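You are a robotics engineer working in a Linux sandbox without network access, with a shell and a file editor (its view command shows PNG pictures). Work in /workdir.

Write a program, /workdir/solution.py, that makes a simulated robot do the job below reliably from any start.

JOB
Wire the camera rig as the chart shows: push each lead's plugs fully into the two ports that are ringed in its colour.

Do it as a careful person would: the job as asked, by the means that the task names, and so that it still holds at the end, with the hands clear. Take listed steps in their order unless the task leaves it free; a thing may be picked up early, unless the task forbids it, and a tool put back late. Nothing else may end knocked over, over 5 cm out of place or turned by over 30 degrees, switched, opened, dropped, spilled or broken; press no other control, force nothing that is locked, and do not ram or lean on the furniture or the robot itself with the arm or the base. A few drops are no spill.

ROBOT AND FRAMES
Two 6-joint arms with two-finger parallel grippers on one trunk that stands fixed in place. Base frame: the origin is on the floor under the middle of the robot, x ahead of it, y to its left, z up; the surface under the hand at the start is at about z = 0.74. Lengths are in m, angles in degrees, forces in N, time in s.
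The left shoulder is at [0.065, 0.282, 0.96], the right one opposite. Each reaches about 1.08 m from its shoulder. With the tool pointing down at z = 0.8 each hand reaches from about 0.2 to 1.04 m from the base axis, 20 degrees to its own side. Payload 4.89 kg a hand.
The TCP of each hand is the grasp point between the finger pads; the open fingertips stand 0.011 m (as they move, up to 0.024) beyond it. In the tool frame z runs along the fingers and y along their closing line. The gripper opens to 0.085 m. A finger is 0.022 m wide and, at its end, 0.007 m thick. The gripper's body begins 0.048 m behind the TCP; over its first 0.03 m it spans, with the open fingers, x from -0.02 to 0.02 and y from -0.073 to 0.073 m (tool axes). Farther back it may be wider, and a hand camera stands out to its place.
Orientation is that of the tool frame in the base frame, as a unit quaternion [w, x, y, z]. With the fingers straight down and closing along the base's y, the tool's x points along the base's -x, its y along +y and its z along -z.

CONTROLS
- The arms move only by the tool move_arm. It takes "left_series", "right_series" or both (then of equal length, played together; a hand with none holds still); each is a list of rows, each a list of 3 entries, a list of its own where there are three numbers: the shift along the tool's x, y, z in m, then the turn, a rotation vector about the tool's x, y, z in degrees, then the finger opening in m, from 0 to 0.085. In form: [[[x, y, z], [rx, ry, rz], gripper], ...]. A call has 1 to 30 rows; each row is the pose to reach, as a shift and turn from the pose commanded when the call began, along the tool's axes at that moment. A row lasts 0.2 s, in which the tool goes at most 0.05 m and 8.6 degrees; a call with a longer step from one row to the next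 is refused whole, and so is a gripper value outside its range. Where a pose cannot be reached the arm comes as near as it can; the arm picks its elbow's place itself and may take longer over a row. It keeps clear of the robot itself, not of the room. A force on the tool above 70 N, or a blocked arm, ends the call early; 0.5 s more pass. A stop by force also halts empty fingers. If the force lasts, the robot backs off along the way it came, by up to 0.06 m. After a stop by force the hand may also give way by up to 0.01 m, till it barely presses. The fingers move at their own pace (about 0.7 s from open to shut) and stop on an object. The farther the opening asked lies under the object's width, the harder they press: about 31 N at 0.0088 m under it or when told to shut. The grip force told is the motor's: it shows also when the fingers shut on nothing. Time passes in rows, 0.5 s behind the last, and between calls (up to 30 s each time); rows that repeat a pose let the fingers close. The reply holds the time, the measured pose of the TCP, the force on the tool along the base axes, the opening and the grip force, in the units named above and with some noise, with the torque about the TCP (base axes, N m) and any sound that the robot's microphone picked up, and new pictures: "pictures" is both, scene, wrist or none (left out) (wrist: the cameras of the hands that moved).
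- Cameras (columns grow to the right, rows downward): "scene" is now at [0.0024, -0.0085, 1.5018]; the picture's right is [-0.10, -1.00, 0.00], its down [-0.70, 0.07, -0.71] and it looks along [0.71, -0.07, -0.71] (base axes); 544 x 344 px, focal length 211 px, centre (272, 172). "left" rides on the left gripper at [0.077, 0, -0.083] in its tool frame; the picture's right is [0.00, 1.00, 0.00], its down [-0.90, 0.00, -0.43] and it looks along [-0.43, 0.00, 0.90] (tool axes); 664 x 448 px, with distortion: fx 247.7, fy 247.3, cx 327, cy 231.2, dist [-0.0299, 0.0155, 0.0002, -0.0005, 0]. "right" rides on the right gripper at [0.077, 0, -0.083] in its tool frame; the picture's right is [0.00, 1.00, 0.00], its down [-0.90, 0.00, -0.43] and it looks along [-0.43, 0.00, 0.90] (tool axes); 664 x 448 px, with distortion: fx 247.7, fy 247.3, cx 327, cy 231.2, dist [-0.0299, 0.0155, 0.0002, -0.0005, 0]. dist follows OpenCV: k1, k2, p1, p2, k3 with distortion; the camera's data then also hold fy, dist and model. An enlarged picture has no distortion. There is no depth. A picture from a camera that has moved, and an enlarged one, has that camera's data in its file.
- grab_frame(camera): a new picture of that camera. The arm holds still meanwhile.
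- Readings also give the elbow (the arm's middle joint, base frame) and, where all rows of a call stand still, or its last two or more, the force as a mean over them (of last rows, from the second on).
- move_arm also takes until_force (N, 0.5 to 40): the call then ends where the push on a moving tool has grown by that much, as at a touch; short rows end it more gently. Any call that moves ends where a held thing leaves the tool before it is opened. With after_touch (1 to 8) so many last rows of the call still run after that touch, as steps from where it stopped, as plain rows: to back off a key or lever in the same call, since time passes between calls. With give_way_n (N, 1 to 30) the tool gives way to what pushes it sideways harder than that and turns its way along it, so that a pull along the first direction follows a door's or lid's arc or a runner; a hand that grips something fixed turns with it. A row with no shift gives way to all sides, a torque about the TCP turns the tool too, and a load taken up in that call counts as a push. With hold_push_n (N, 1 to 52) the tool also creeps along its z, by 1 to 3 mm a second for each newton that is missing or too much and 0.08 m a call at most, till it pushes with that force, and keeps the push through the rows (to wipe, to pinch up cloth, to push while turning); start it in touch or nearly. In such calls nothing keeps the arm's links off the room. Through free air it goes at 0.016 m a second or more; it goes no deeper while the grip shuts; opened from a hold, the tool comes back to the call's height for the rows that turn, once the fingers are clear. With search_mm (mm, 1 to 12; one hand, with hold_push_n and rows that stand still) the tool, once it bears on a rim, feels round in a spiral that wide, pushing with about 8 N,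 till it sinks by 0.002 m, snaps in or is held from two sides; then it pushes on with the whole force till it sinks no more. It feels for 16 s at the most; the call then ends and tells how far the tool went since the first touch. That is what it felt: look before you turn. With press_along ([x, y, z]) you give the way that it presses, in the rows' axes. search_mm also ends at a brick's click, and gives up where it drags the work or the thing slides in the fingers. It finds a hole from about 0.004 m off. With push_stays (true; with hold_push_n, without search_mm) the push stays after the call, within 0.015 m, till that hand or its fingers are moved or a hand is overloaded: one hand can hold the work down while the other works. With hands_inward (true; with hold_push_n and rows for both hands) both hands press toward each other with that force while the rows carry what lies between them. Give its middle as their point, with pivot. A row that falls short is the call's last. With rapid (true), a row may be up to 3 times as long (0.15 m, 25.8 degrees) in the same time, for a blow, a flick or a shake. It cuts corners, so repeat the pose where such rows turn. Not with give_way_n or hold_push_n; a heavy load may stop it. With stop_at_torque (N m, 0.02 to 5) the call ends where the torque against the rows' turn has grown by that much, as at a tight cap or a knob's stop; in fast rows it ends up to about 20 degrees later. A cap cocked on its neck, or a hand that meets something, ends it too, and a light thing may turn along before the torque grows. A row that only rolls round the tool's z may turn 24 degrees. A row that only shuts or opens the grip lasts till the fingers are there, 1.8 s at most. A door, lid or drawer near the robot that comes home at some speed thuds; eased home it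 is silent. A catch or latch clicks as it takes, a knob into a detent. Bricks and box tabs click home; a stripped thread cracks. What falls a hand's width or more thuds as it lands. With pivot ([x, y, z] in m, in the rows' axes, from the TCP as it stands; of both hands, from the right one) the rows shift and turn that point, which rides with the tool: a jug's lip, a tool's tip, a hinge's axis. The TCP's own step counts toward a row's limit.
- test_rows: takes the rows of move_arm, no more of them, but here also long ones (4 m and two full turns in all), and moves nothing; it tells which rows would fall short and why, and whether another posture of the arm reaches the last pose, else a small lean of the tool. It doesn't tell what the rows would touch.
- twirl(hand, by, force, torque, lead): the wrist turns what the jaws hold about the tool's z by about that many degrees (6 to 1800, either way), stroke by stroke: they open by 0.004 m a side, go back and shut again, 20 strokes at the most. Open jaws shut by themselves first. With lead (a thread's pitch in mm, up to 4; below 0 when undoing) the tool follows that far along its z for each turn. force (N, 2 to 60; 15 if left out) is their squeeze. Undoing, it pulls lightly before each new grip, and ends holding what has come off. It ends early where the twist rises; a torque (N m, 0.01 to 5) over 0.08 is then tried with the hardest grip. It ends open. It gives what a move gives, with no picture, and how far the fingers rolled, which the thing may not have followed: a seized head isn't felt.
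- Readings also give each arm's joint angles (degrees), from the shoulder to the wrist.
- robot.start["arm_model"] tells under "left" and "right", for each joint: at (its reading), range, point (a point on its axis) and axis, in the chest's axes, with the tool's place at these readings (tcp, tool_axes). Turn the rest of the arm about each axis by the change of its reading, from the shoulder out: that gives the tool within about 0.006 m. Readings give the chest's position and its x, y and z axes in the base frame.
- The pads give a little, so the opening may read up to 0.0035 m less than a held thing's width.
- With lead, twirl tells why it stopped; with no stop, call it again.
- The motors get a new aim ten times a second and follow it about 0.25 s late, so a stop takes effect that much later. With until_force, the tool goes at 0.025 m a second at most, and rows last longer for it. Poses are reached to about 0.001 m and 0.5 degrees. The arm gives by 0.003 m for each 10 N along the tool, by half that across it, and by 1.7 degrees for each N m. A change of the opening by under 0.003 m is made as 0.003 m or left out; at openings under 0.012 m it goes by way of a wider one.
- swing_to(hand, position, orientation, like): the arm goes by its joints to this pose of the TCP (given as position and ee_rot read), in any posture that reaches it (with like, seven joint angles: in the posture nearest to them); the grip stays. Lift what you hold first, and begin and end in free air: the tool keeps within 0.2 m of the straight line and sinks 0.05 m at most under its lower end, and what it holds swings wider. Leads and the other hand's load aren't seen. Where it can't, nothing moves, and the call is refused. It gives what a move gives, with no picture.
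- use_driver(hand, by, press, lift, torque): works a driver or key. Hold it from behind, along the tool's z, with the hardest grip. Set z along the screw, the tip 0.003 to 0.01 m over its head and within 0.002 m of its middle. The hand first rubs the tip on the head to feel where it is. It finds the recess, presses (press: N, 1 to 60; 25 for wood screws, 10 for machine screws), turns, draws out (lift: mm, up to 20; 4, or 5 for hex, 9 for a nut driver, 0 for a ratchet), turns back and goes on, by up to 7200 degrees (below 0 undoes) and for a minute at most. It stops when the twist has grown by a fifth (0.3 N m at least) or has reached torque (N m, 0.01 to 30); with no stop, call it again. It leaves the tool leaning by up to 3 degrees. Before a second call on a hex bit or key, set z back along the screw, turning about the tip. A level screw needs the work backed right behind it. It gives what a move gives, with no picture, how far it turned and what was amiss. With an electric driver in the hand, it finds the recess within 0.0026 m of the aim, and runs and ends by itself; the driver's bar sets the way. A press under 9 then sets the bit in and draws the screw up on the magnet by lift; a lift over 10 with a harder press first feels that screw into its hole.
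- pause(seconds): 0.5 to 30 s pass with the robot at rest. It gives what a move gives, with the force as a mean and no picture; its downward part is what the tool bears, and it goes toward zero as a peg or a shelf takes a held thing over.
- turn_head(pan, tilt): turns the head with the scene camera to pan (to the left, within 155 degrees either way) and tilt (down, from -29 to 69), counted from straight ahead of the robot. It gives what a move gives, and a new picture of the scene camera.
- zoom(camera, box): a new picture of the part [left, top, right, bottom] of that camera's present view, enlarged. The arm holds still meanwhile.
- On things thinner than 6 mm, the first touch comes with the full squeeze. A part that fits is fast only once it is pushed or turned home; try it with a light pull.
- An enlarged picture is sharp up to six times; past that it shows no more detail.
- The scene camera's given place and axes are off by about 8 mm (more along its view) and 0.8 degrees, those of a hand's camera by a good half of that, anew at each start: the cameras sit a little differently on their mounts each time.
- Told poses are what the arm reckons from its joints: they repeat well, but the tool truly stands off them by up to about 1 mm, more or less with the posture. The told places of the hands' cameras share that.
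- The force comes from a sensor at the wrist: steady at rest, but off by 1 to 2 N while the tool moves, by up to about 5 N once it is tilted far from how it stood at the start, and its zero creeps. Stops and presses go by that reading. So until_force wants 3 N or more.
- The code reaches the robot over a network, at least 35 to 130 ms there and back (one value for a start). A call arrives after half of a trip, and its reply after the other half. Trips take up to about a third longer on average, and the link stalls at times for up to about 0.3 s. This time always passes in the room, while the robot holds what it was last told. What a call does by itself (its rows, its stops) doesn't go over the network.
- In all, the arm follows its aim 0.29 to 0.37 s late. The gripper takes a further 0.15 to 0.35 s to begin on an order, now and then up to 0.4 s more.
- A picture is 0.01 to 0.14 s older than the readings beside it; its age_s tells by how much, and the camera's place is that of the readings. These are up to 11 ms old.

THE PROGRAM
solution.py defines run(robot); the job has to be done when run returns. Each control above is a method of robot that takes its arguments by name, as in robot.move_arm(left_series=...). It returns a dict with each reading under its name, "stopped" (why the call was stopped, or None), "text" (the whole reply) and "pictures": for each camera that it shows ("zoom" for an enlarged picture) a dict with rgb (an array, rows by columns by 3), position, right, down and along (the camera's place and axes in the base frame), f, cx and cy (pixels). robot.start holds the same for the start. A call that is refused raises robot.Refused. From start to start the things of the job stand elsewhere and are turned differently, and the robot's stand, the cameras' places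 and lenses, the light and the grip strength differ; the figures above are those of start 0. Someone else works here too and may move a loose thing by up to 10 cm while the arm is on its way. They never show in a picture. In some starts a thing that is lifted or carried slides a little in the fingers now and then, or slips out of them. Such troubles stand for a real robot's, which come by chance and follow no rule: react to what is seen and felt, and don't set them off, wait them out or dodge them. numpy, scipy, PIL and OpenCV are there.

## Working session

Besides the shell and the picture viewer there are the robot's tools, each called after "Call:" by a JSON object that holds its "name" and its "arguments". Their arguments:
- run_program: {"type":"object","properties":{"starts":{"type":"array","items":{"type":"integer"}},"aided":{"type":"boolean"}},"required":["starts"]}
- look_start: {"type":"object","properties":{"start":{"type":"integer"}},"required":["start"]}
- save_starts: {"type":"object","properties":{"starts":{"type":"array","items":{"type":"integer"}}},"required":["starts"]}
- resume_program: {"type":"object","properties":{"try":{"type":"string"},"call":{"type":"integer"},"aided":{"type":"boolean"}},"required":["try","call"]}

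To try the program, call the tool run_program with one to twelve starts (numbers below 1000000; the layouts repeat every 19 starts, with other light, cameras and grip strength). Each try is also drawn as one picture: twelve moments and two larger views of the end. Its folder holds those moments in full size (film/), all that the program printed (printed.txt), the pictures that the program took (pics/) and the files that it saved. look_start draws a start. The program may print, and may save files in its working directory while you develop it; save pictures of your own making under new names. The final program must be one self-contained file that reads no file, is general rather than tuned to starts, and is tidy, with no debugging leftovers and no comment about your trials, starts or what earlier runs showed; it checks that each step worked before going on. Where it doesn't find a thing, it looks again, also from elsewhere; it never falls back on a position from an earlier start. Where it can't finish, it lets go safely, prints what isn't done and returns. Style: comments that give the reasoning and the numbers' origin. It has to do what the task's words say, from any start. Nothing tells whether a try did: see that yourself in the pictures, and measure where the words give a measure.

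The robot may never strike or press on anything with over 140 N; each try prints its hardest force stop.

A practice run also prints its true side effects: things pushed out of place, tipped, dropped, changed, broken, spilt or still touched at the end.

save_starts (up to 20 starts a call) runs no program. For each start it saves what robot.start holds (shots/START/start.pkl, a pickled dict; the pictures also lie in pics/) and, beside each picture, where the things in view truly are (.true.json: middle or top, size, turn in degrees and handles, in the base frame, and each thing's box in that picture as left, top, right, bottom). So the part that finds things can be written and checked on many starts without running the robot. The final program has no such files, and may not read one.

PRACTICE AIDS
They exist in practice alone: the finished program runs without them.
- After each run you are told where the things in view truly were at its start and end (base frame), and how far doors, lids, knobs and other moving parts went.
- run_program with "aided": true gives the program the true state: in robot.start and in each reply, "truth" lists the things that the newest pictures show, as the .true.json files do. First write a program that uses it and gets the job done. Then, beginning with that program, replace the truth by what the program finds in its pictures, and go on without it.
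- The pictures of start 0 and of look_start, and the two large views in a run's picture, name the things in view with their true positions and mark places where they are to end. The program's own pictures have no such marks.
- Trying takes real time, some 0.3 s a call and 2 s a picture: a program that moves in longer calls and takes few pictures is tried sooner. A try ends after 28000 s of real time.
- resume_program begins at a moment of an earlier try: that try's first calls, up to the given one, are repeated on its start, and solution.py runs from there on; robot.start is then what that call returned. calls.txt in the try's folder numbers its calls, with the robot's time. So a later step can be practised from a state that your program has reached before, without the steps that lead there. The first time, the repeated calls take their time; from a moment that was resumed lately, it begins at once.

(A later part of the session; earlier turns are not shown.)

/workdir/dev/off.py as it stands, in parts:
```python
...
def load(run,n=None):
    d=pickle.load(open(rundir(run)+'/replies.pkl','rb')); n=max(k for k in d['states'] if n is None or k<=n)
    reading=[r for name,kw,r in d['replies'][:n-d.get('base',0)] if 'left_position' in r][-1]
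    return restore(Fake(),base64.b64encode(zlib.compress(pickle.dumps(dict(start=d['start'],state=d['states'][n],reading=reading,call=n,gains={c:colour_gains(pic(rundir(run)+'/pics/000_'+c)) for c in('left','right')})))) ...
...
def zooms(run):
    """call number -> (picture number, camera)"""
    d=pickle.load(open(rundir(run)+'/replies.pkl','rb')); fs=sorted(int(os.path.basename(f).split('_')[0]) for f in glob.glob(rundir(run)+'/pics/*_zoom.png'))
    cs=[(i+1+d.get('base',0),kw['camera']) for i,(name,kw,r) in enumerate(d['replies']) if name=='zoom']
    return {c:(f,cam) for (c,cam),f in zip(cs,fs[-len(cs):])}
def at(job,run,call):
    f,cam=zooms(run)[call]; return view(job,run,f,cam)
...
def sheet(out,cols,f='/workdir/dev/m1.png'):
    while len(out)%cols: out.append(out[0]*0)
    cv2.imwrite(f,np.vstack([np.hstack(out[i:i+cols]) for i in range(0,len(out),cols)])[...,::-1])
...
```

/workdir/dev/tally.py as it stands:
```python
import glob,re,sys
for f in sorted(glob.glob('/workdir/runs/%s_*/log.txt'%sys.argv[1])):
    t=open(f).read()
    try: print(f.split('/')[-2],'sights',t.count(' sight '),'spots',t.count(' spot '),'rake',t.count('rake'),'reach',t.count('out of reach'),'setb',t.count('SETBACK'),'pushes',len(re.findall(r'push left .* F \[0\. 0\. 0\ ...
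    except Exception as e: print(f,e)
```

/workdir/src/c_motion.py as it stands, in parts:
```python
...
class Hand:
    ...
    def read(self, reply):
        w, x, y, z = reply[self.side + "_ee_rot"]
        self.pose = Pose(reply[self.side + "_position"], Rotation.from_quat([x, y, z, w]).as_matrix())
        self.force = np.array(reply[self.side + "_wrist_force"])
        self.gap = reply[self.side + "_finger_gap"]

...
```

Call:
{"name": "run_program", "arguments": {"starts": [2036,2037,2038,2039,2040,2041,2042,2043,2044,2045,2046,2047]}}

```text
start 2036: the program ran to its end; ended at 625 s after 410 calls; force stops 0; side effects: none; picture: runs/028_start2036/film.png
truly, at the start (base frame, m): blue lead middle [0.808, 0.427, 0.746]; blue plug middle [0.691, 0.449, 0.75], turned -91.0 degrees; blue plug middle [0.69, 0.409, 0.75], turned -91.0 degrees; yellow lead middle [0.807, 0.345, 0.746]; yellow plug middle [0.687, 0.367, 0.75], turned -91.0 degrees; yellow plug middle [0.687, 0.327, 0.75], turned -91.0 degrees; purple lead middle [0.806, 0.263, 0.746]; purple plug middle [0.688, 0.285, 0.75], turned -91.0 degrees; purple plug middle [0.688, 0.245, 0.75], turned -91.0 degrees; red lead middle [0.802, -0.251, 0.746]; red plug middle [0.686, -0.224, 0.75], turned -94.0 degrees; red plug middle [0.684, -0.264, 0.75], turned -94.0 degrees; orange lead middle [0.797, -0.333, 0.746]; orange plug middle [0.679, -0.305, 0.75], turned -94.0 degrees; orange plug middle [0.676, -0.345, 0.75], turned -94.0 degrees; green lead middle [0.791, -0.415, 0.746]
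truly, at the end (base frame, m): blue lead middle [0.828, 0.191, 0.825]; blue plug middle [0.754, 0.111, 0.795], turned -88.0 degrees; blue plug middle [0.868, 0.138, 0.807], turned -88.0 degrees; yellow lead middle [0.814, 0.115, 0.851]; yellow plug middle [0.755, 0.024, 0.792], turned -162.0 degrees; yellow plug middle [0.868, 0.094, 0.804], turned -86.0 degrees; purple lead middle [0.798, 0.035, 0.865]; purple plug middle [0.755, -0.064, 0.794], turned -159.0 degrees; purple plug middle [0.869, 0.034, 0.812], turned -88.0 degrees; red lead middle [0.859, -0.115, 0.856]; red plug middle [0.869, -0.03, 0.8], turned -92.0 degrees; red plug middle [0.756, -0.109, 0.794], turned -16.0 degrees; orange lead middle [0.819, -0.11, 0.819]; orange plug middle [0.87, -0.09, 0.804], turned -91.0 degrees; orange plug middle [0.755, -0.021, 0.792], turned -30.0 degrees; green lead middle [0.825, -0.049, 0.812]
ALL HOME

start 2037: the program ran to its end; ended at 674 s after 417 calls; force stops 0; side effects: none; picture: runs/028_start2037/film.png
truly, at the start (base frame, m): blue lead middle [0.714, 0.364, 0.746]; blue plug middle [0.598, 0.391, 0.75], turned -93.0 degrees; blue plug middle [0.596, 0.351, 0.75], turned -93.0 degrees; yellow lead middle [0.709, 0.283, 0.746]; yellow plug middle [0.591, 0.309, 0.75], turned -93.0 degrees; yellow plug middle [0.588, 0.269, 0.75], turned -93.0 degrees; purple lead middle [0.705, 0.201, 0.746]; purple plug middle [0.588, 0.227, 0.75], turned -93.0 degrees; purple plug middle [0.586, 0.187, 0.75], turned -93.0 degrees; red lead middle [0.702, -0.302, 0.746]; red plug middle [0.585, -0.281, 0.75], turned -90.0 degrees; red plug middle [0.585, -0.321, 0.75], turned -90.0 degrees; orange lead middle [0.702, -0.384, 0.746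]; orange plug middle [0.582, -0.363, 0.75], turned -90.0 degrees; orange plug middle [0.582, -0.403, 0.75], turned -90.0 degrees; green lead middle [0.701, -0.466, 0.746]
truly, at the end (base frame, m): blue lead middle [0.728, 0.033, 0.896]; blue plug middle [0.66, 0.05, 0.795], turned -88.0 degrees; blue plug middle [0.773, 0.08, 0.807], turned -86.0 degrees; yellow lead middle [0.72, 0.052, 0.83]; yellow plug middle [0.663, -0.038, 0.792], turned -165.0 degrees; yellow plug middle [0.775, 0.036, 0.804], turned -85.0 degrees; purple lead middle [0.719, -0.023, 0.871]; purple plug middle [0.666, -0.126, 0.794], turned -159.0 degrees; purple plug middle [0.777, -0.024, 0.812], turned -88.0 degrees; red lead middle [0.771, -0.173, 0.853]; red plug middle [0.779, -0.088, 0.8], turned -90.0 degrees; red plug middle [0.668, -0.17, 0.794], turned -14.0 degrees; orange lead middle [0.732, -0.168, 0.817]; orange plug middle [0.781, -0.147, 0.804], turned -87.0 degrees; orange plug middle [0.665, -0.082, 0.792], turned -22.0 degrees; green lead middle [0.736, -0.106, 0.811]
ALL HOME

start 2038: the program ran to its end; ended at 627 s after 424 calls; force stops 0; side effects: none; picture: runs/028_start2038/film.png
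truly, at the start (base frame, m): blue lead middle [0.759, 0.471, 0.746]; blue plug middle [0.64, 0.483, 0.75], turned -86.0 degrees; blue plug middle [0.643, 0.443, 0.75], turned -86.0 degrees; yellow lead middle [0.765, 0.39, 0.746]; yellow plug middle [0.644, 0.401, 0.75], turned -86.0 degrees; yellow plug middle [0.647, 0.361, 0.75], turned -86.0 degrees; purple lead middle [0.772, 0.308, 0.746]; purple plug middle [0.653, 0.319, 0.75], turned -86.0 degrees; purple plug middle [0.656, 0.279, 0.75], turned -86.0 degrees; red lead middle [0.782, -0.194, 0.746]; red plug middle [0.665, -0.17, 0.75], turned -92.0 degrees; red plug middle [0.663, -0.21, 0.75], turned -92.0 degrees; orange lead middle [0.778, -0.276, 0.746]; orange plug middle [0.659, -0.252, 0.75], turned -92.0 degrees; orange plug middle [0.658, -0.292, 0.75], turned -92.0 degrees; green lead middle [0.775, -0.359, 0.746]
truly, at the end (base frame, m): blue lead middle [0.767, 0.145, 0.897]; blue plug middle [0.703, 0.165, 0.795], turned -90.0 degrees; blue plug middle [0.817, 0.191, 0.807], turned -89.0 degrees; yellow lead middle [0.755, 0.165, 0.841]; yellow plug middle [0.703, 0.077, 0.792], turned -158.0 degrees; yellow plug middle [0.817, 0.147, 0.804], turned -86.0 degrees; purple lead middle [0.757, 0.09, 0.874]; purple plug middle [0.703, -0.011, 0.794], turned -160.0 degrees; purple plug middle [0.817, 0.087, 0.812], turned -90.0 degrees; red lead middle [0.808, -0.063, 0.848]; red plug middle [0.817, 0.023, 0.8], turned -90.0 degrees; red plug middle [0.703, -0.055, 0.794], turned -18.0 degrees; orange lead middle [0.772, -0.053, 0.813]; orange plug middle [0.817, -0.037, 0.804], turned -90.0 degrees; orange plug middle [0.703, 0.033, 0.792], turned -17.0 degrees; green lead middle [0.761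, 0.019, 0.88]
ALL HOME

start 2039: the program ran to its end; ended at 617 s after 421 calls; force stops 0; side effects: none; picture: runs/028_start2039/film.png
truly, at the start (base frame, m): blue lead middle [0.677, 0.501, 0.746]; blue plug middle [0.56, 0.523, 0.75], turned -91.0 degrees; blue plug middle [0.559, 0.483, 0.75], turned -91.0 degrees; yellow lead middle [0.676, 0.42, 0.746]; yellow plug middle [0.556, 0.441, 0.75], turned -91.0 degrees; yellow plug middle [0.556, 0.401, 0.75], turned -91.0 degrees; purple lead middle [0.675, 0.338, 0.746]; purple plug middle [0.558, 0.359, 0.75], turned -91.0 degrees; purple plug middle [0.557, 0.319, 0.75], turned -91.0 degrees; red lead middle [0.652, -0.145, 0.746]; red plug middle [0.534, -0.124, 0.75], turned -91.0 degrees; red plug middle [0.534, -0.164, 0.75], turned -91.0 degrees; orange lead middle [0.651, -0.227, 0.746]; orange plug middle [0.531, -0.206, 0.75], turned -91.0 degrees; orange plug middle [0.53, -0.246, 0.75], turned -91.0 degrees; green lead middle [0.649, -0.31, 0.746]
truly, at the end (base frame, m): blue lead middle [0.668, 0.219, 0.891]; blue plug middle [0.6, 0.211, 0.795], turned 90.0 degrees; blue plug middle [0.714, 0.234, 0.807], turned -90.0 degrees; yellow lead middle [0.636, 0.2, 0.859]; yellow plug middle [0.599, 0.122, 0.792], turned -163.0 degrees; yellow plug middle [0.714, 0.191, 0.804], turned -90.0 degrees; purple lead middle [0.663, 0.142, 0.865]; purple plug middle [0.597, 0.034, 0.794], turned -155.0 degrees; purple plug middle [0.713, 0.131, 0.812], turned -89.0 degrees; red lead middle [0.699, -0.018, 0.857]; red plug middle [0.712, 0.067, 0.8], turned -90.0 degrees; red plug middle [0.597, -0.01, 0.794], turned -17.0 degrees; orange lead middle [0.655, -0.016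, 0.824]; orange plug middle [0.711, 0.007, 0.804], turned -91.0 degrees; orange plug middle [0.598, 0.078, 0.792], turned -32.0 degrees; green lead middle [0.639, 0.032, 0.819]
ALL HOME

start 2040: the program ran to its end; ended at 659 s after 426 calls; force stops 0; side effects: none; picture: runs/028_start2040/film.png
truly, at the start (base frame, m): blue lead middle [0.756, 0.375, 0.746]; blue plug middle [0.639, 0.394, 0.75], turned -90.0 degrees; blue plug middle [0.639, 0.355, 0.75], turned -90.0 degrees; yellow lead middle [0.757, 0.293, 0.746]; yellow plug middle [0.637, 0.312, 0.75], turned -90.0 degrees; yellow plug middle [0.637, 0.272, 0.75], turned -90.0 degrees; purple lead middle [0.757, 0.211, 0.746]; purple plug middle [0.639, 0.23, 0.75], turned -90.0 degrees; purple plug middle [0.639, 0.19, 0.75], turned -90.0 degrees; red lead middle [0.763, -0.288, 0.746]; red plug middle [0.644, -0.273, 0.75], turned -88.0 degrees; red plug middle [0.646, -0.313, 0.75], turned -88.0 degrees; orange lead middle [0.766, -0.37, 0.746]; orange plug middle [0.645, -0.355, 0.75], turned -88.0 degrees; orange plug middle [0.647, -0.395, 0.75], turned -88.0 degrees; green lead middle [0.769, -0.452, 0.746]
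truly, at the end (base frame, m): blue lead middle [0.747, 0.042, 0.898]; blue plug middle [0.683, 0.064, 0.795], turned -92.0 degrees; blue plug middle [0.798, 0.087, 0.807], turned -90.0 degrees; yellow lead middle [0.735, 0.063, 0.841]; yellow plug middle [0.68, -0.023, 0.792], turned -167.0 degrees; yellow plug middle [0.796, 0.043, 0.804], turned -88.0 degrees; purple lead middle [0.735, -0.012, 0.873]; purple plug middle [0.676, -0.111, 0.794], turned -162.0 degrees; purple plug middle [0.794, -0.017, 0.812], turned -92.0 degrees; red lead middle [0.78, -0.166, 0.85]; red plug middle [0.792, -0.082, 0.8], turned -94.0 degrees; red plug middle [0.675, -0.155, 0.794], turned -15.0 degrees; orange lead middle [0.744, -0.155, 0.815]; orange plug middle [0.789, -0.141, 0.804], turned -91.0 degrees; orange plug middle [0.678, -0.067, 0.792], turned -18.0 degrees; green lead middle [0.743, -0.079, 0.88]
ALL HOME

start 2041: the program ran to its end; ended at 669 s after 442 calls; force stops 0; side effects: none; picture: runs/028_start2041/film.png
truly, at the start (base frame, m): blue lead middle [0.792, 0.47, 0.746]; blue plug middle [0.674, 0.485, 0.75], turned -87.0 degrees; blue plug middle [0.676, 0.445, 0.75], turned -87.0 degrees; yellow lead middle [0.796, 0.389, 0.746]; yellow plug middle [0.675, 0.403, 0.75], turned -87.0 degrees; yellow plug middle [0.677, 0.363, 0.75], turned -87.0 degrees; purple lead middle [0.8, 0.307, 0.746]; purple plug middle [0.681, 0.321, 0.75], turned -87.0 degrees; purple plug middle [0.683, 0.281, 0.75], turned -87.0 degrees; red lead middle [0.812, -0.184, 0.746]; red plug middle [0.694, -0.171, 0.75], turned -87.0 degrees; red plug middle [0.696, -0.211, 0.75], turned -87.0 degrees; orange lead middle [0.817, -0.266, 0.746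]; orange plug middle [0.696, -0.253, 0.75], turned -87.0 degrees; orange plug middle [0.699, -0.293, 0.75], turned -87.0 degrees; green lead middle [0.822, -0.348, 0.746]
truly, at the end (base frame, m): blue lead middle [0.85, 0.182, 0.893]; blue plug middle [0.786, 0.172, 0.795], turned 92.0 degrees; blue plug middle [0.9, 0.199, 0.807], turned -89.0 degrees; yellow lead middle [0.821, 0.161, 0.86]; yellow plug middle [0.786, 0.084, 0.792], turned -160.0 degrees; yellow plug middle [0.9, 0.155, 0.804], turned -88.0 degrees; purple lead middle [0.848, 0.104, 0.864]; purple plug middle [0.787, -0.004, 0.794], turned -162.0 degrees; purple plug middle [0.9, 0.095, 0.812], turned -87.0 degrees; red lead middle [0.88, -0.055, 0.808]; red plug middle [0.901, 0.031, 0.8], turned -90.0 degrees; red plug middle [0.787, -0.048, 0.794], turned -37.0 degrees; orange lead middle [0.866, -0.05, 0.825]; orange plug middle [0.901, -0.029, 0.804], turned -95.0 degrees; orange plug middle [0.787, 0.04, 0.792], turned -34.0 degrees; green lead middle [0.857, 0.012, 0.808]
ALL HOME

start 2042: the program ran to its end; ended at 700 s after 464 calls; force stops 0; side effects: none; picture: runs/028_start2042/film.png
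truly, at the start (base frame, m): blue lead middle [0.812, 0.432, 0.746]; blue plug middle [0.694, 0.446, 0.75], turned -87.0 degrees; blue plug middle [0.696, 0.406, 0.75], turned -87.0 degrees; yellow lead middle [0.817, 0.351, 0.746]; yellow plug middle [0.696, 0.364, 0.75], turned -87.0 degrees; yellow plug middle [0.698, 0.324, 0.75], turned -87.0 degrees; purple lead middle [0.821, 0.269, 0.746]; purple plug middle [0.702, 0.282, 0.75], turned -87.0 degrees; purple plug middle [0.704, 0.243, 0.75], turned -87.0 degrees; red lead middle [0.812, -0.256, 0.746]; red plug middle [0.695, -0.236, 0.75], turned -90.0 degrees; red plug middle [0.694, -0.276, 0.75], turned -90.0 degrees; orange lead middle [0.811, -0.338, 0.746]; orange plug middle [0.692, -0.318, 0.75], turned -90.0 degrees; orange plug middle [0.691, -0.358, 0.75], turned -90.0 degrees; green lead middle [0.811, -0.421, 0.746]
truly, at the end (base frame, m): blue lead middle [0.863, 0.145, 0.857]; blue plug middle [0.791, 0.11, 0.795], turned 89.0 degrees; blue plug middle [0.906, 0.132, 0.807], turned -91.0 degrees; yellow lead middle [0.85, 0.11, 0.855]; yellow plug middle [0.788, 0.023, 0.792], turned -160.0 degrees; yellow plug middle [0.905, 0.088, 0.804], turned -89.0 degrees; purple lead middle [0.855, 0.049, 0.848]; purple plug middle [0.785, -0.065, 0.794], turned -123.0 degrees; purple plug middle [0.902, 0.029, 0.812], turned -90.0 degrees; red lead middle [0.885, -0.121, 0.858]; red plug middle [0.9, -0.035, 0.8], turned -98.0 degrees; red plug middle [0.783, -0.109, 0.794], turned -32.0 degrees; orange lead middle [0.841, -0.118, 0.827]; orange plug middle [0.898, -0.095, 0.804], turned -96.0 degrees; orange plug middle [0.787, -0.021, 0.792], turned -35.0 degrees; green lead middle [0.827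, -0.072, 0.819]
ALL HOME

start 2043: the program ran to its end; ended at 673 s after 423 calls; force stops 0; side effects: none; picture: runs/028_start2043/film.png
truly, at the start (base frame, m): blue lead middle [0.7, 0.382, 0.746]; blue plug middle [0.583, 0.4, 0.75], turned -89.0 degrees; blue plug middle [0.583, 0.36, 0.75], turned -89.0 degrees; yellow lead middle [0.702, 0.3, 0.746]; yellow plug middle [0.582, 0.318, 0.75], turned -89.0 degrees; yellow plug middle [0.582, 0.278, 0.75], turned -89.0 degrees; purple lead middle [0.704, 0.218, 0.746]; purple plug middle [0.585, 0.236, 0.75], turned -89.0 degrees; purple plug middle [0.586, 0.196, 0.75], turned -89.0 degrees; red lead middle [0.717, -0.293, 0.746]; red plug middle [0.599, -0.273, 0.75], turned -90.0 degrees; red plug middle [0.599, -0.313, 0.75], turned -90.0 degrees; orange lead middle [0.717, -0.375, 0.746]; orange plug middle [0.597, -0.355, 0.75], turned -90.0 degrees; orange plug middle [0.597, -0.395, 0.75], turned -90.0 degrees; green lead middle [0.717, -0.457, 0.746]
truly, at the end (base frame, m): blue lead middle [0.774, 0.099, 0.81]; blue plug middle [0.691, 0.048, 0.795], turned 90.0 degrees; blue plug middle [0.805, 0.072, 0.807], turned -89.0 degrees; yellow lead middle [0.746, 0.052, 0.849]; yellow plug middle [0.69, -0.04, 0.792], turned -166.0 degrees; yellow plug middle [0.805, 0.028, 0.804], turned -89.0 degrees; purple lead middle [0.733, -0.03, 0.864]; purple plug middle [0.688, -0.128, 0.794], turned -167.0 degrees; purple plug middle [0.804, -0.032, 0.812], turned -88.0 degrees; red lead middle [0.792, -0.181, 0.849]; red plug middle [0.803, -0.096, 0.8], turned -93.0 degrees; red plug middle [0.688, -0.172, 0.794], turned -21.0 degrees; orange lead middle [0.748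, -0.172, 0.812]; orange plug middle [0.802, -0.156, 0.804], turned -94.0 degrees; orange plug middle [0.689, -0.084, 0.792], turned -17.0 degrees; green lead middle [0.759, -0.112, 0.809]
ALL HOME

start 2044: the program ran to its end; ended at 1301 s after 848 calls; force stops 0; side effects: rig yellow lead a is still touched; picture: runs/028_start2044/film.png
truly, at the start (base frame, m): blue lead middle [0.749, 0.365, 0.746]; blue plug middle [0.632, 0.383, 0.75], turned -89.0 degrees; blue plug middle [0.632, 0.343, 0.75], turned -89.0 degrees; yellow lead middle [0.751, 0.284, 0.746]; yellow plug middle [0.631, 0.301, 0.75], turned -89.0 degrees; yellow plug middle [0.632, 0.261, 0.75], turned -89.0 degrees; purple lead middle [0.753, 0.202, 0.746]; purple plug middle [0.635, 0.219, 0.75], turned -89.0 degrees; purple plug middle [0.636, 0.179, 0.75], turned -89.0 degrees; red lead middle [0.778, -0.299, 0.746]; red plug middle [0.66, -0.28, 0.75], turned -90.0 degrees; red plug middle [0.661, -0.32, 0.75], turned -90.0 degrees; orange lead middle [0.778, -0.381, 0.746]; orange plug middle [0.658, -0.362, 0.75], turned -90.0 degrees; orange plug middle [0.659, -0.402, 0.75], turned -90.0 degrees; green lead middle [0.778, -0.464, 0.746]
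truly, at the end (base frame, m): blue lead middle [0.735, 0.118, 0.794]; blue plug middle [0.688, 0.167, 0.763], turned -52.0 degrees; blue plug middle [0.791, 0.09, 0.807], turned -82.0 degrees; yellow lead middle [0.739, 0.064, 0.828]; yellow plug middle [0.691, -0.035, 0.826], turned 38.0 degrees; yellow plug middle [0.796, 0.047, 0.804], turned -78.0 degrees; purple lead middle [0.75, -0.019, 0.82]; purple plug middle [0.7, -0.123, 0.794], turned -158.0 degrees; purple plug middle [0.802, -0.013, 0.812], turned -83.0 degrees; red lead middle [0.808, -0.162, 0.851]; red plug middle [0.809, -0.077, 0.8], turned -83.0 degrees; red plug middle [0.705, -0.167, 0.794], turned -11.0 degrees; orange lead middle [0.765, -0.161, 0.812]; orange plug middle [0.816, -0.136, 0.804], turned -85.0 degrees; orange plug middle [0.695, -0.08, 0.792], turned -25.0 degrees; green lead middle [0.759, -0.109, 0.802]
the hub's yellow plug: as the plug is held, the hand cannot bring it to the port
the hub's yellow plug: as the plug is held, the hand cannot bring it to the port
the hub's yellow plug: as the plug is held, the hand cannot bring it to the port
the hub's yellow plug: as the plug is held, the hand cannot bring it to the port
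the hub's yellow plug: as the plug is held, the hand cannot bring it to the port
the hub's yellow plug: the fingers met something over the plug
the hub's yellow plug: as the plug is held, the hand cannot bring it to the port
the hub's blue plug: the plug does not lie as it was seen
the hub's blue plug: the fingers shut to 19 mm, which is not the plug's size
CRASH

start 2045: the program ran to its end; ended at 665 s after 436 calls; force stops 0; side effects: none; picture: runs/028_start2045/film.png
truly, at the start (base frame, m): blue lead middle [0.759, 0.515, 0.746]; blue plug middle [0.641, 0.531, 0.75], turned -88.0 degrees; blue plug middle [0.642, 0.491, 0.75], turned -88.0 degrees; yellow lead middle [0.762, 0.433, 0.746]; yellow plug middle [0.642, 0.449, 0.75], turned -88.0 degrees; yellow plug middle [0.643, 0.409, 0.75], turned -88.0 degrees; purple lead middle [0.765, 0.351, 0.746]; purple plug middle [0.647, 0.367, 0.75], turned -88.0 degrees; purple plug middle [0.648, 0.327, 0.75], turned -88.0 degrees; red lead middle [0.759, -0.143, 0.746]; red plug middle [0.641, -0.13, 0.75], turned -87.0 degrees; red plug middle [0.643, -0.17, 0.75], turned -87.0 degrees; orange lead middle [0.764, -0.225, 0.746]; orange plug middle [0.643, -0.212, 0.75], turned -87.0 degrees; orange plug middle [0.646, -0.252, 0.75], turned -87.0 degrees; green lead middle [0.769, -0.307, 0.746]
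truly, at the end (base frame, m): blue lead middle [0.819, 0.227, 0.895]; blue plug middle [0.757, 0.22, 0.795], turned 88.0 degrees; blue plug middle [0.871, 0.241, 0.807], turned -91.0 degrees; yellow lead middle [0.793, 0.207, 0.862]; yellow plug middle [0.753, 0.132, 0.792], turned -172.0 degrees; yellow plug middle [0.87, 0.198, 0.804], turned -89.0 degrees; purple lead middle [0.814, 0.149, 0.866]; purple plug middle [0.75, 0.044, 0.794], turned -159.0 degrees; purple plug middle [0.867, 0.138, 0.812], turned -93.0 degrees; red lead middle [0.853, -0.013, 0.852]; red plug middle [0.865, 0.074, 0.8], turned -96.0 degrees; red plug middle [0.748, 0.0, 0.794], turned -36.0 degrees; orange lead middle [0.811, -0.006, 0.821]; orange plug middle [0.862, 0.014, 0.804], turned -95.0 degrees; orange plug middle [0.751, 0.088, 0.792], turned -39.0 degrees; green lead middle [0.821, 0.059, 0.812]
ALL HOME

start 2046: the program ran to its end; ended at 627 s after 407 calls; force stops 0; side effects: none; picture: runs/028_start2046/film.png
truly, at the start (base frame, m): blue lead middle [0.713, 0.371, 0.746]; blue plug middle [0.597, 0.394, 0.75], turned -91.0 degrees; blue plug middle [0.596, 0.354, 0.75], turned -91.0 degrees; yellow lead middle [0.712, 0.29, 0.746]; yellow plug middle [0.592, 0.312, 0.75], turned -91.0 degrees; yellow plug middle [0.592, 0.272, 0.75], turned -91.0 degrees; purple lead middle [0.71, 0.208, 0.746]; purple plug middle [0.593, 0.23, 0.75], turned -91.0 degrees; purple plug middle [0.592, 0.19, 0.75], turned -91.0 degrees; red lead middle [0.71, -0.295, 0.746]; red plug middle [0.593, -0.273, 0.75], turned -91.0 degrees; red plug middle [0.592, -0.314, 0.75], turned -91.0 degrees; orange lead middle [0.708, -0.377, 0.746]; orange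 plug middle [0.589, -0.355, 0.75], turned -91.0 degrees; orange plug middle [0.588, -0.395, 0.75], turned -91.0 degrees; green lead middle [0.707, -0.46, 0.746]
truly, at the end (base frame, m): blue lead middle [0.715, 0.036, 0.895]; blue plug middle [0.647, 0.058, 0.795], turned -91.0 degrees; blue plug middle [0.762, 0.082, 0.807], turned -90.0 degrees; yellow lead middle [0.708, 0.057, 0.827]; yellow plug middle [0.645, -0.03, 0.792], turned -165.0 degrees; yellow plug middle [0.761, 0.037, 0.804], turned -88.0 degrees; purple lead middle [0.7, -0.019, 0.872]; purple plug middle [0.643, -0.118, 0.794], turned -162.0 degrees; purple plug middle [0.759, -0.023, 0.812], turned -89.0 degrees; red lead middle [0.743, -0.171, 0.854]; red plug middle [0.758, -0.087, 0.8], turned -93.0 degrees; red plug middle [0.641, -0.161, 0.794], turned -21.0 degrees; orange lead middle [0.706, -0.165, 0.82]; orange plug middle [0.756, -0.146, 0.804], turned -91.0 degrees; orange plug middle [0.644, -0.074, 0.792], turned -23.0 degrees; green lead middle [0.713, -0.103, 0.81]
ALL HOME

start 2047: the program ran to its end; ended at 640 s after 420 calls; force stops 0; side effects: none; picture: runs/028_start2047/film.png
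truly, at the start (base frame, m): blue lead middle [0.704, 0.409, 0.746]; blue plug middle [0.586, 0.423, 0.75], turned -87.0 degrees; blue plug middle [0.588, 0.384, 0.75], turned -87.0 degrees; yellow lead middle [0.709, 0.328, 0.746]; yellow plug middle [0.588, 0.341, 0.75], turned -87.0 degrees; yellow plug middle [0.59, 0.301, 0.75], turned -87.0 degrees; purple lead middle [0.713, 0.246, 0.746]; purple plug middle [0.594, 0.26, 0.75], turned -87.0 degrees; purple plug middle [0.597, 0.22, 0.75], turned -87.0 degrees; red lead middle [0.717, -0.243, 0.746]; red plug middle [0.599, -0.223, 0.75], turned -90.0 degrees; red plug middle [0.599, -0.263, 0.75], turned -90.0 degrees; orange lead middle [0.717, -0.325, 0.746]; orange plug middle [0.597, -0.305, 0.75], turned -90.0 degrees; orange plug middle [0.597, -0.345, 0.75], turned -90.0 degrees; green lead middle [0.717, -0.407, 0.746]
truly, at the end (base frame, m): blue lead middle [0.712, 0.176, 0.814]; blue plug middle [0.633, 0.105, 0.795], turned -93.0 degrees; blue plug middle [0.748, 0.125, 0.807], turned -91.0 degrees; yellow lead middle [0.694, 0.106, 0.845]; yellow plug middle [0.629, 0.017, 0.792], turned -164.0 degrees; yellow plug middle [0.746, 0.081, 0.804], turned -92.0 degrees; purple lead middle [0.673, 0.026, 0.864]; purple plug middle [0.624, -0.071, 0.794], turned -163.0 degrees; purple plug middle [0.743, 0.021, 0.812], turned -90.0 degrees; red lead middle [0.724, -0.126, 0.862]; red plug middle [0.74, -0.043, 0.8], turned -93.0 degrees; red plug middle [0.622, -0.115, 0.794], turned -22.0 degrees; orange lead middle [0.679, -0.124, 0.831]; orange plug middle [0.736, -0.103, 0.804], turned -96.0 degrees; orange plug middle [0.626, -0.027, 0.792], turned -25.0 degrees; green lead middle [0.664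, -0.076, 0.819]
ALL HOME
```

```bash
cd /workdir && python3 dev/tally.py 028; grep -v "register\|push left\| find \|standing\|changed by as" runs/028_start2044/log.txt | sed -E 's/mid \[[^]]*\] //' | awk '$1>330' | cut -c1-150 | head -90
```

```text
028_start2036 sights 12 spots 2 rake 0 reach 0 setb 0 pushes 12 max out 0.3 min share 0.85 rig moves 2.0
028_start2037 sights 13 spots 2 rake 0 reach 0 setb 0 pushes 13 max out 0.2 min share 0.84 rig moves 1.0
028_start2038 sights 12 spots 3 rake 0 reach 0 setb 0 pushes 12 max out 0.2 min share 0.86 rig moves 1.0
028_start2039 sights 14 spots 2 rake 0 reach 1 setb 0 pushes 13 max out 0.4 min share 0.73 rig moves 1.0
028_start2040 sights 13 spots 3 rake 0 reach 0 setb 0 pushes 12 max out 0.3 min share 0.7 rig moves 1.0
028_start2041 sights 12 spots 4 rake 0 reach 0 setb 0 pushes 12 max out 0.2 min share 0.83 rig moves 1.0
028_start2042 sights 14 spots 5 rake 0 reach 0 setb 0 pushes 12 max out 0.6 min share 0.76 rig moves 2.0
028_start2043 sights 12 spots 3 rake 0 reach 0 setb 0 pushes 12 max out 0.2 min share 0.88 rig moves 1.0
028_start2044 sights 25 spots 6 rake 0 reach 0 setb 9 pushes 18 max out 0.9 min share 0.72 rig moves 2.2
028_start2045 sights 13 spots 3 rake 0 reach 1 setb 0 pushes 13 max out 0.6 min share 0.82 rig moves 1.0
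028_start2046 sights 12 spots 2 rake 0 reach 0 setb 0 pushes 12 max out 0.1 min share 0.89 rig moves 1.0
028_start2047 sights 12 spots 3 rake 0 reach 0 setb 0 pushes 12 max out 0.5 min share 0.82 rig moves 1.1
 333.2 #240 DONE ('green', 'hub')
 338.1 #244 lying blue left rig [ 64. 349.] tail -41 pitch -2 roll 7 share 1.00
 338.1 #244 any grasp (0, 14, np.float64(0.0)) least depth 0.00
 340.6 #246 lying2 blue rig [ 65. 349.] tail -40 pitch -1 roll 2 share 0.96
 340.6 #246 any grasp (0, 14, np.float64(0.0)) least depth 0.00
 340.6 #246 spot rig [-80. 179.] tail -4 pitch -0 roll 0 15
 345.9 #249 descent short 0.1 miss [ 0.4 -0.5  0.1] z 4.6 [-0.8 -0.9  1.9]
 355.4 #254 put down short 0.3
 359.8 #259 lying blue left rig [-77. 184.] tail 15 pitch 0 roll 12 share 1.00
 359.8 #259 ready grasp tilt 50 back 20.0 spare 4.9 depth 0.00
 362.4 #261 lying2 blue rig [-77. 180.] tail 16 pitch -1 roll 2 share 0.91
 362.4 #261 ready grasp tilt 50 back 20.0 spare 5.0 depth 0.00
 367.4 #264 descent short -1.5 miss [ 0.7  0.  -1.5] z 0.7 [ 0.  -0.8  3.8]
 383.5 #274 sight ('blue', 'hub') share 1.00 moved in hand [ 0.2  0.2 -0.2] [-0.   1.4 -0. ] y 0.2 spare 5.2
 391.7 #280    call left 3  ['heard: snap'] F [-1.8 -2.3  9.5] gap 0.016
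 395.4 #283 DONE ('blue', 'hub')
 399.8 #287 lying yellow left rig [ 42. 307.] tail -45 pitch -24 roll 5 share 0.94
 399.8 #287 ready grasp tilt 50 back 20.0 spare 5.1 depth 0.00
 402.4 #289 lying2 yellow rig [ 42. 307.] tail -36 pitch -0 roll 0 share 0.96
 402.4 #289 any grasp (0, 14, np.float64(0.0)) least depth 0.00
 402.4 #289 spot rig [-100.  -20.] tail 22 pitch -0 roll 0 15
 407.8 #292 descent short -2.6 miss [ 0.1  0.4 -2.6] z 5.0 [-1.5 -1.2  0.3]
 421.3 #298 put down short 1.9
 426.5 #303 lying yellow left rig [-85.  -7.] tail -120 pitch 34 roll 0 share 0.35
 426.5 #304 lying yellow left rig [34. 78.] tail 55 pitch 15 roll 2 share 0.26
 426.5 #305 lying yellow left rig [114.  96.] tail -142 pitch 53 roll 14 share 0.26
 429.2 #308 lying yellow left rig [-97. -20.] tail 45 pitch -11 roll 0 share 1.00
 429.2 #308 ready grasp tilt 50 back 20.0 spare 5.1 depth 0.00
 432.0 #310 lying2 yellow rig [-97. -20.] tail 45 pitch -13 roll 1 share 1.00
 432.0 #310 ready grasp tilt 50 back 20.0 spare 5.1 depth 0.00
 436.6 #313 descent short 0.2 miss [0.4 0.1 0.2] z 5.8 [-1.1 -0.7  3.2]
 450.6 #323 sight ('yellow', 'hub') share 1.00 moved in hand [ 1.  -0.1 -0.8] [-0.  -0.7 -0. ] y -0.1 spare 5.5
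 468.2 #338 sight ('yellow', 'hub') share 0.98 moved in hand [-0.2 -0.  -5.1] [-0.  -1.4 -0. ] y -0.1 spare 0.8
 488.5 #355 sight ('yellow', 'hub') share 0.72 moved in hand [ 0.4  0.1 -2.6] [0.  1.4 0. ] y 0.0 spare -2.1
 490.5 #358 sight ('yellow', 'hub') share 1.72 moved in hand [ 0.2  0.1 -2.6] [-0.   0.2  0. ] y 0.0 spare -1.9
 490.5 #358 SETBACK the hub's yellow plug as the plug is held, the hand cannot bring it to the port
 499.3 #361 put down short 0.1
 510.4 #369 lying yellow left rig [-89.  -8.] tail -19 pitch 23 roll 2 share 0.91
 510.4 #369 any grasp (-20, 14, np.float64(0.0)) least depth 0.00
 513.2 #371 lying2 yellow rig [-90. -16.] tail 33 pitch -16 roll 1 share 0.96
 513.2 #371 any grasp (20, 24, np.float64(0.28)) least depth 0.28
 513.2 #371 spot rig [-40. 259.] tail -27 pitch -0 roll 0 15
 519.2 #374 descent short -3.2 miss [-0.3 -0.  -3.2] z 7.4 [-0.7 -0.5  1.5]
 529.5 #379 put down short 5.4
 533.9 #384 lying yellow left rig [-40. 257.] tail -48 pitch -23 roll 1 share 0.94
 533.9 #384 ready grasp tilt 50 back 20.0 spare 5.1 depth 0.00
 536.5 #386 lying2 yellow rig [-40. 257.] tail -47 pitch -3 roll 0 share 0.96
 536.5 #386 ready grasp tilt 50 back 20.0 spare 5.1 depth 0.00
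 541.3 #389 descent short -2.3 miss [-0.2 -0.1 -2.3] z 4.7 [-1.  -0.5  4.3]
 563.3 #399 sight ('yellow', 'hub') share 1.00 moved in hand [ 0.7  0.3 -1.3] [ 0.   3.5 -0. ] y 0.3 spare 3.2
 582.2 #415 sight ('yellow', 'hub') share 1.00 moved in hand [ 0.2 -0.4 -5.5] [ 0.   1.3 -0. ] y -0.1 spare -2.5
 582.2 #415 SETBACK the hub's yellow plug as the plug is held, the hand cannot bring it to the port
 593.1 #418 put down short 4.1
 603.8 #426 lying yellow left rig [ 18. 206.] tail -166 pitch 23 roll 1 share 0.10
 603.8 #427 lying yellow left rig [-41. 255.] tail -54 pitch -3 roll 0 share 1.00
 603.8 #427 ready grasp tilt 50 back 20.0 spare 5.1 depth 0.00
 607.0 #429 lying2 yellow rig [-42. 255.] tail -54 pitch -0 roll 0 share 1.00
 607.0 #429 ready grasp tilt 50 back 20.0 spare 5.1 depth 0.00
 611.5 #432 descent short -2.4 miss [-0.   0.7 -2.4] z 5.1 [-1.1 -0.8  3.1]
 633.4 #442 sight ('yellow', 'hub') share 0.97 moved in hand [-1.1  0.  -0.5] [ 0.   0.5 -0. ] y 0.0 spare 4.0
 652.2 #458 sight ('yellow', 'hub') share 0.92 moved in hand [ 0.4 -0.  -6. ] [0. 2. 0.] y 0.0 spare -2.4
 652.2 #458 SETBACK the hub's yellow plug as the plug is held, the hand cannot bring it to the port
 663.1 #461 put down short 3.2
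 673.8 #469 lying yellow left rig [ 11. 220.] tail -16 pitch 50 roll 10 share 0.13
 673.8 #470 lying yellow left rig [-45. 254.] tail -53 pitch -3 roll 0 share 1.00
 673.8 #470 ready grasp tilt 50 back 20.0 spare 5.1 depth 0.00
 677.0 #472 lying2 yellow rig [-45. 253.] tail -53 pitch -1 roll 0 share 1.00
 677.0 #472 ready grasp tilt 50 back 20.0 spare 5.1 depth 0.00
 681.7 #475 descent short -2.6 miss [-0.1 -0.  -2.6] z 5.1 [-0.5 -1.6  4.1]
 703.5 #485 sight ('yellow', 'hub') share 1.00 moved in hand [-0.7 -0.1 -0.6] [0. 1. 0.] y -0.1 spare 4.6
 722.4 #501 sight ('yellow', 'hub') share 0.92 moved in hand [ 0.  -0.2 -6.8] [-0.   0.7 -0. ] y -0.3 spare -2.3
 722.4 #501 SETBACK the hub's yellow plug as the plug is held, the hand cannot bring it to the port
 733.3 #504 put down short 2.8
 743.8 #512 lying orange right rig [   7. -293.] tail 41 pitch -4 roll 0 share 1.00
 743.8 #512 ready grasp tilt 45 back 21.0 spare 5.4 depth 0.00
 746.6 #514 lying2 orange rig [   6. -294.] tail 41 pitch -2 roll 0 share 1.00
 746.6 #514 ready grasp tilt 45 back 21.0 spare 5.4 depth 0.00
 751.1 #517 descent short -1.3 miss [ 0.6 -0.9 -1.3] z 4.8 [-0.1  0.8  2.9]
 774.7 #527 sight ('orange', 'hub') share 0.97 moved in hand [ 0.7 -0.4 -1.1] [-0.   2.2  0. ] y -0.4 spare 3.7
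 784.2 #534    call right 3  ['heard: snap'] F [ 2.6 -1.3  9.7] gap 0.012
 788.0 #537 DONE ('orange', 'hub')
 793.3 #541 lying purple left rig [ 24. 245.] tail -31 pitch -7 roll 0 share 1.00
 793.3 #541 ready grasp tilt 45 back 21.0 spare 5.4 depth 0.00
 795.9 #543 lying2 purple rig [ 23. 246.] tail -31 pitch -4 roll 0 share 0.79
 795.9 #543 ready grasp tilt 45 back 21.0 spare 5.4 depth 0.00
 800.6 #546 descent short -2.3 miss [-0.9  0.  -2.3] z 4.6 [-0.6 -0.2  3.1]
 826.3 #556 sight ('purple', 'hub') share 1.00 moved in hand [ 1.2  0.2 -0.8] [0.  1.4 0. ] y 0.2 spare 3.8
 834.5 #562    call left 3  ['heard: snap'] F [-1.2 -4.8  9.4] gap 0.012
 838.5 #565 DONE ('purple', 'hub')
 844.4 #569 lying red right rig [  -2. -226.] tail 37 pitch -10 roll 0 share 1.00
```

```bash
cd /workdir && awk '$1>445 && $1<492' runs/028_start2044/log.txt | cut -c1-170 | grep -v "register"; awk '$1>560 && $1<583' runs/028_start2044/log.txt | cut -c1-170;  awk '$1>632 && $1<653' runs/028_start2044/log.txt | cut -c1-170 | grep push; cat > /tmp/v1.py <<'E'
exec(open('/workdir/dev/off.py').read())
R=(28,2044); Z=zooms(R); job=load(R,283)
out=[]
for c in (322,323,337,338,398,399):
    v=at(job,R,c); out.append(cv2.resize((v.rgb*255).astype(np.uint8),(664,448)))
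sheet(out,2)
E
python3 /tmp/v1.py
```

```text
 450.6 #323 sight ('yellow', 'hub') share 1.00 moved in hand [ 1.  -0.1 -0.8] [-0.  -0.7 -0. ] y -0.1 spare 5.5
 453.8 #325   push left 14.7 off [ 0.37 -0.19] F [0. 0. 0.] turn 0.25 
 455.0 #326   push left 11.3 off [ 0.09 -0.09] F [-0.5  1.   1.5] turn 0.25 
 456.3 #327   push left 9.8 off [0.04 0.25] F [0.2 0.6 5.2] turn 0.51 
 457.5 #328   push left 5.9 off [0.04 0.02] F [0.4 0.1 7.6] turn 0.39 
 458.8 #329   push left 5.3 off [-0.13  0.3 ] F [-1.2 -0.1 10.4] turn 0.59 
 460.1 #330   push left 3.8 off [ 0.15 -0.12] F [ 0.9 -0.1 17.1] turn 0.33 
 461.3 #331   push left 1.7 off [ 0.08 -0.74] F [-0.8  0.7 19.6] turn 0.46 
 462.6 #332   push left -2.5 off [-0.56 -0.36] F [-1.6 -1.  18.9] turn 0.35 
 468.2 #338 sight ('yellow', 'hub') share 0.98 moved in hand [-0.2 -0.  -5.1] [-0.  -1.4 -0. ] y -0.1 spare 0.8
 471.4 #340   push left 15.6 off [0.01 0.77] F [0. 0. 0.] turn 0.39 
 472.6 #341   push left 11.7 off [ 0.18 -0.36] F [0.7 0.9 1.6] turn 0.33 
 473.9 #342   push left 9.6 off [-0.1 -0.1] F [0.1 0.9 6. ] turn 0.25 
 475.2 #343   push left 6.2 off [-0.19  0.15] F [ 0.  -0.4  7.3] turn 0.47 
 476.4 #344   push left 5.1 off [-0.26 -0.31] F [-0.5 -0.4 11.7] turn 0.49 
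 477.7 #345   push left 3.2 off [ 0.36 -0.34] F [-0.8 -0.5 15.2] turn 0.46 
 478.9 #346   push left 1.4 off [-0.18 -0.7 ] F [-1.9  0.3 19. ] turn 0.42 
 480.2 #347   push left -0.3 off [ 0.03 -0.11] F [ 1.2 -0.9 22.8] turn 0.62 
 481.4 #348   push left -0.4 off [ 0.01 -0.06] F [-0.4  1.8 30.9] turn 0.34 
 482.7 #349   push left -0.4 off [-0.02 -0.23] F [-1.6  1.5 37. ] turn 0.55 
 488.5 #355 sight ('yellow', 'hub') share 0.72 moved in hand [ 0.4  0.1 -2.6] [0.  1.4 0. ] y 0.0 spare -2.1
 490.5 #358 sight ('yellow', 'hub') share 1.72 moved in hand [ 0.2  0.1 -2.6] [-0.   0.2  0. ] y 0.0 spare -1.9
 490.5 #358 SETBACK the hub's yellow plug as the plug is held, the hand cannot bring it to the port
 563.3 #399 register [7, 6] 13 rig mm/deg [ 0.56 -0.42 -0.01] nudges [ 1.  -0.1 -1.2 -0.6  0.6  0.2 -1.4 -0.6 -0.3  0.7 -0.9  0.6]
 563.3 #399 sight ('yellow', 'hub') share 1.00 moved in hand [ 0.7  0.3 -1.3] [ 0.   3.5 -0. ] y 0.3 spare 3.2
 566.5 #401   push left 15.5 off [ 0.34 -0.59] F [0. 0. 0.] turn 0.31 
 567.7 #402   push left 12.0 off [-0.13 -0.15] F [-1.4  0.4  1.5] turn 0.47 
 569.0 #403   push left 9.9 off [-0.53  0.09] F [ 0.1 -0.8  4.4] turn 0.52 
 570.2 #404   push left 6.3 off [ 0.22 -0.52] F [-1.2  0.4  5.7] turn 0.23 
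 571.5 #405   push left 5.0 off [-0.   -0.05] F [-0.1 -1.5 11.2] turn 0.40 
 572.7 #406   push left 3.8 off [-0.06 -0.47] F [-1.1  1.3 16.9] turn 0.65 
 574.0 #407   push left 1.8 off [0.21 0.43] F [ 1.5  0.4 19.3] turn 0.53 
 575.2 #408   push left -1.2 off [0.48 0.48] F [-1.1  2.2 20.6] turn 0.32 
 576.5 #409   push left -2.8 off [0.34 0.05] F [ 0.4  2.7 26.7] turn 0.19 
 582.2 #415 register [7, 5] 12 rig mm/deg [-0.08 -0.12 -0.03] nudges [ 0.1 -0.4 -1.2 -0.3  0.2  0.6 -1.3  0.3  0.  -0.4 -0.8 -0.4]
 582.2 #415 sight ('yellow', 'hub') share 1.00 moved in hand [ 0.2 -0.4 -5.5] [ 0.   1.3 -0. ] y -0.1 spare -2.5
 582.2 #415 SETBACK the hub's yellow plug as the plug is held, the hand cannot bring it to the port
 636.5 #444   push left 14.8 off [0.3  0.81] F [0. 0. 0.] turn 0.10 
 637.8 #445   push left 11.6 off [-0.   -0.26] F [-0.8  0.6  1.1] turn 0.12 
 639.0 #446   push left 10.0 off [-0.39 -0.11] F [1.7 0.5 3.9] turn 0.41 
 640.3 #447   push left 6.4 off [-0.02 -0.36] F [-0.1  0.3  4.9] turn 0.08 
 641.5 #448   push left 5.2 off [-0.08  0.04] F [-0.9  0.  10.4] turn 0.33 
 642.8 #449   push left 4.2 off [ 0.26 -0.06] F [-1.2 -0.4 14.5] turn 0.55 
 644.0 #450   push left 2.3 off [ 0.73 -0.18] F [ 1.1  1.2 17.7] turn 0.31 
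 645.3 #451   push left -1.8 off [-0.    0.24] F [ 0.5 -0.4 18.4] turn 0.12 
 646.5 #452   push left -3.6 off [0.6  0.21] F [-0.7  3.4 24.4] turn 0.10 
```

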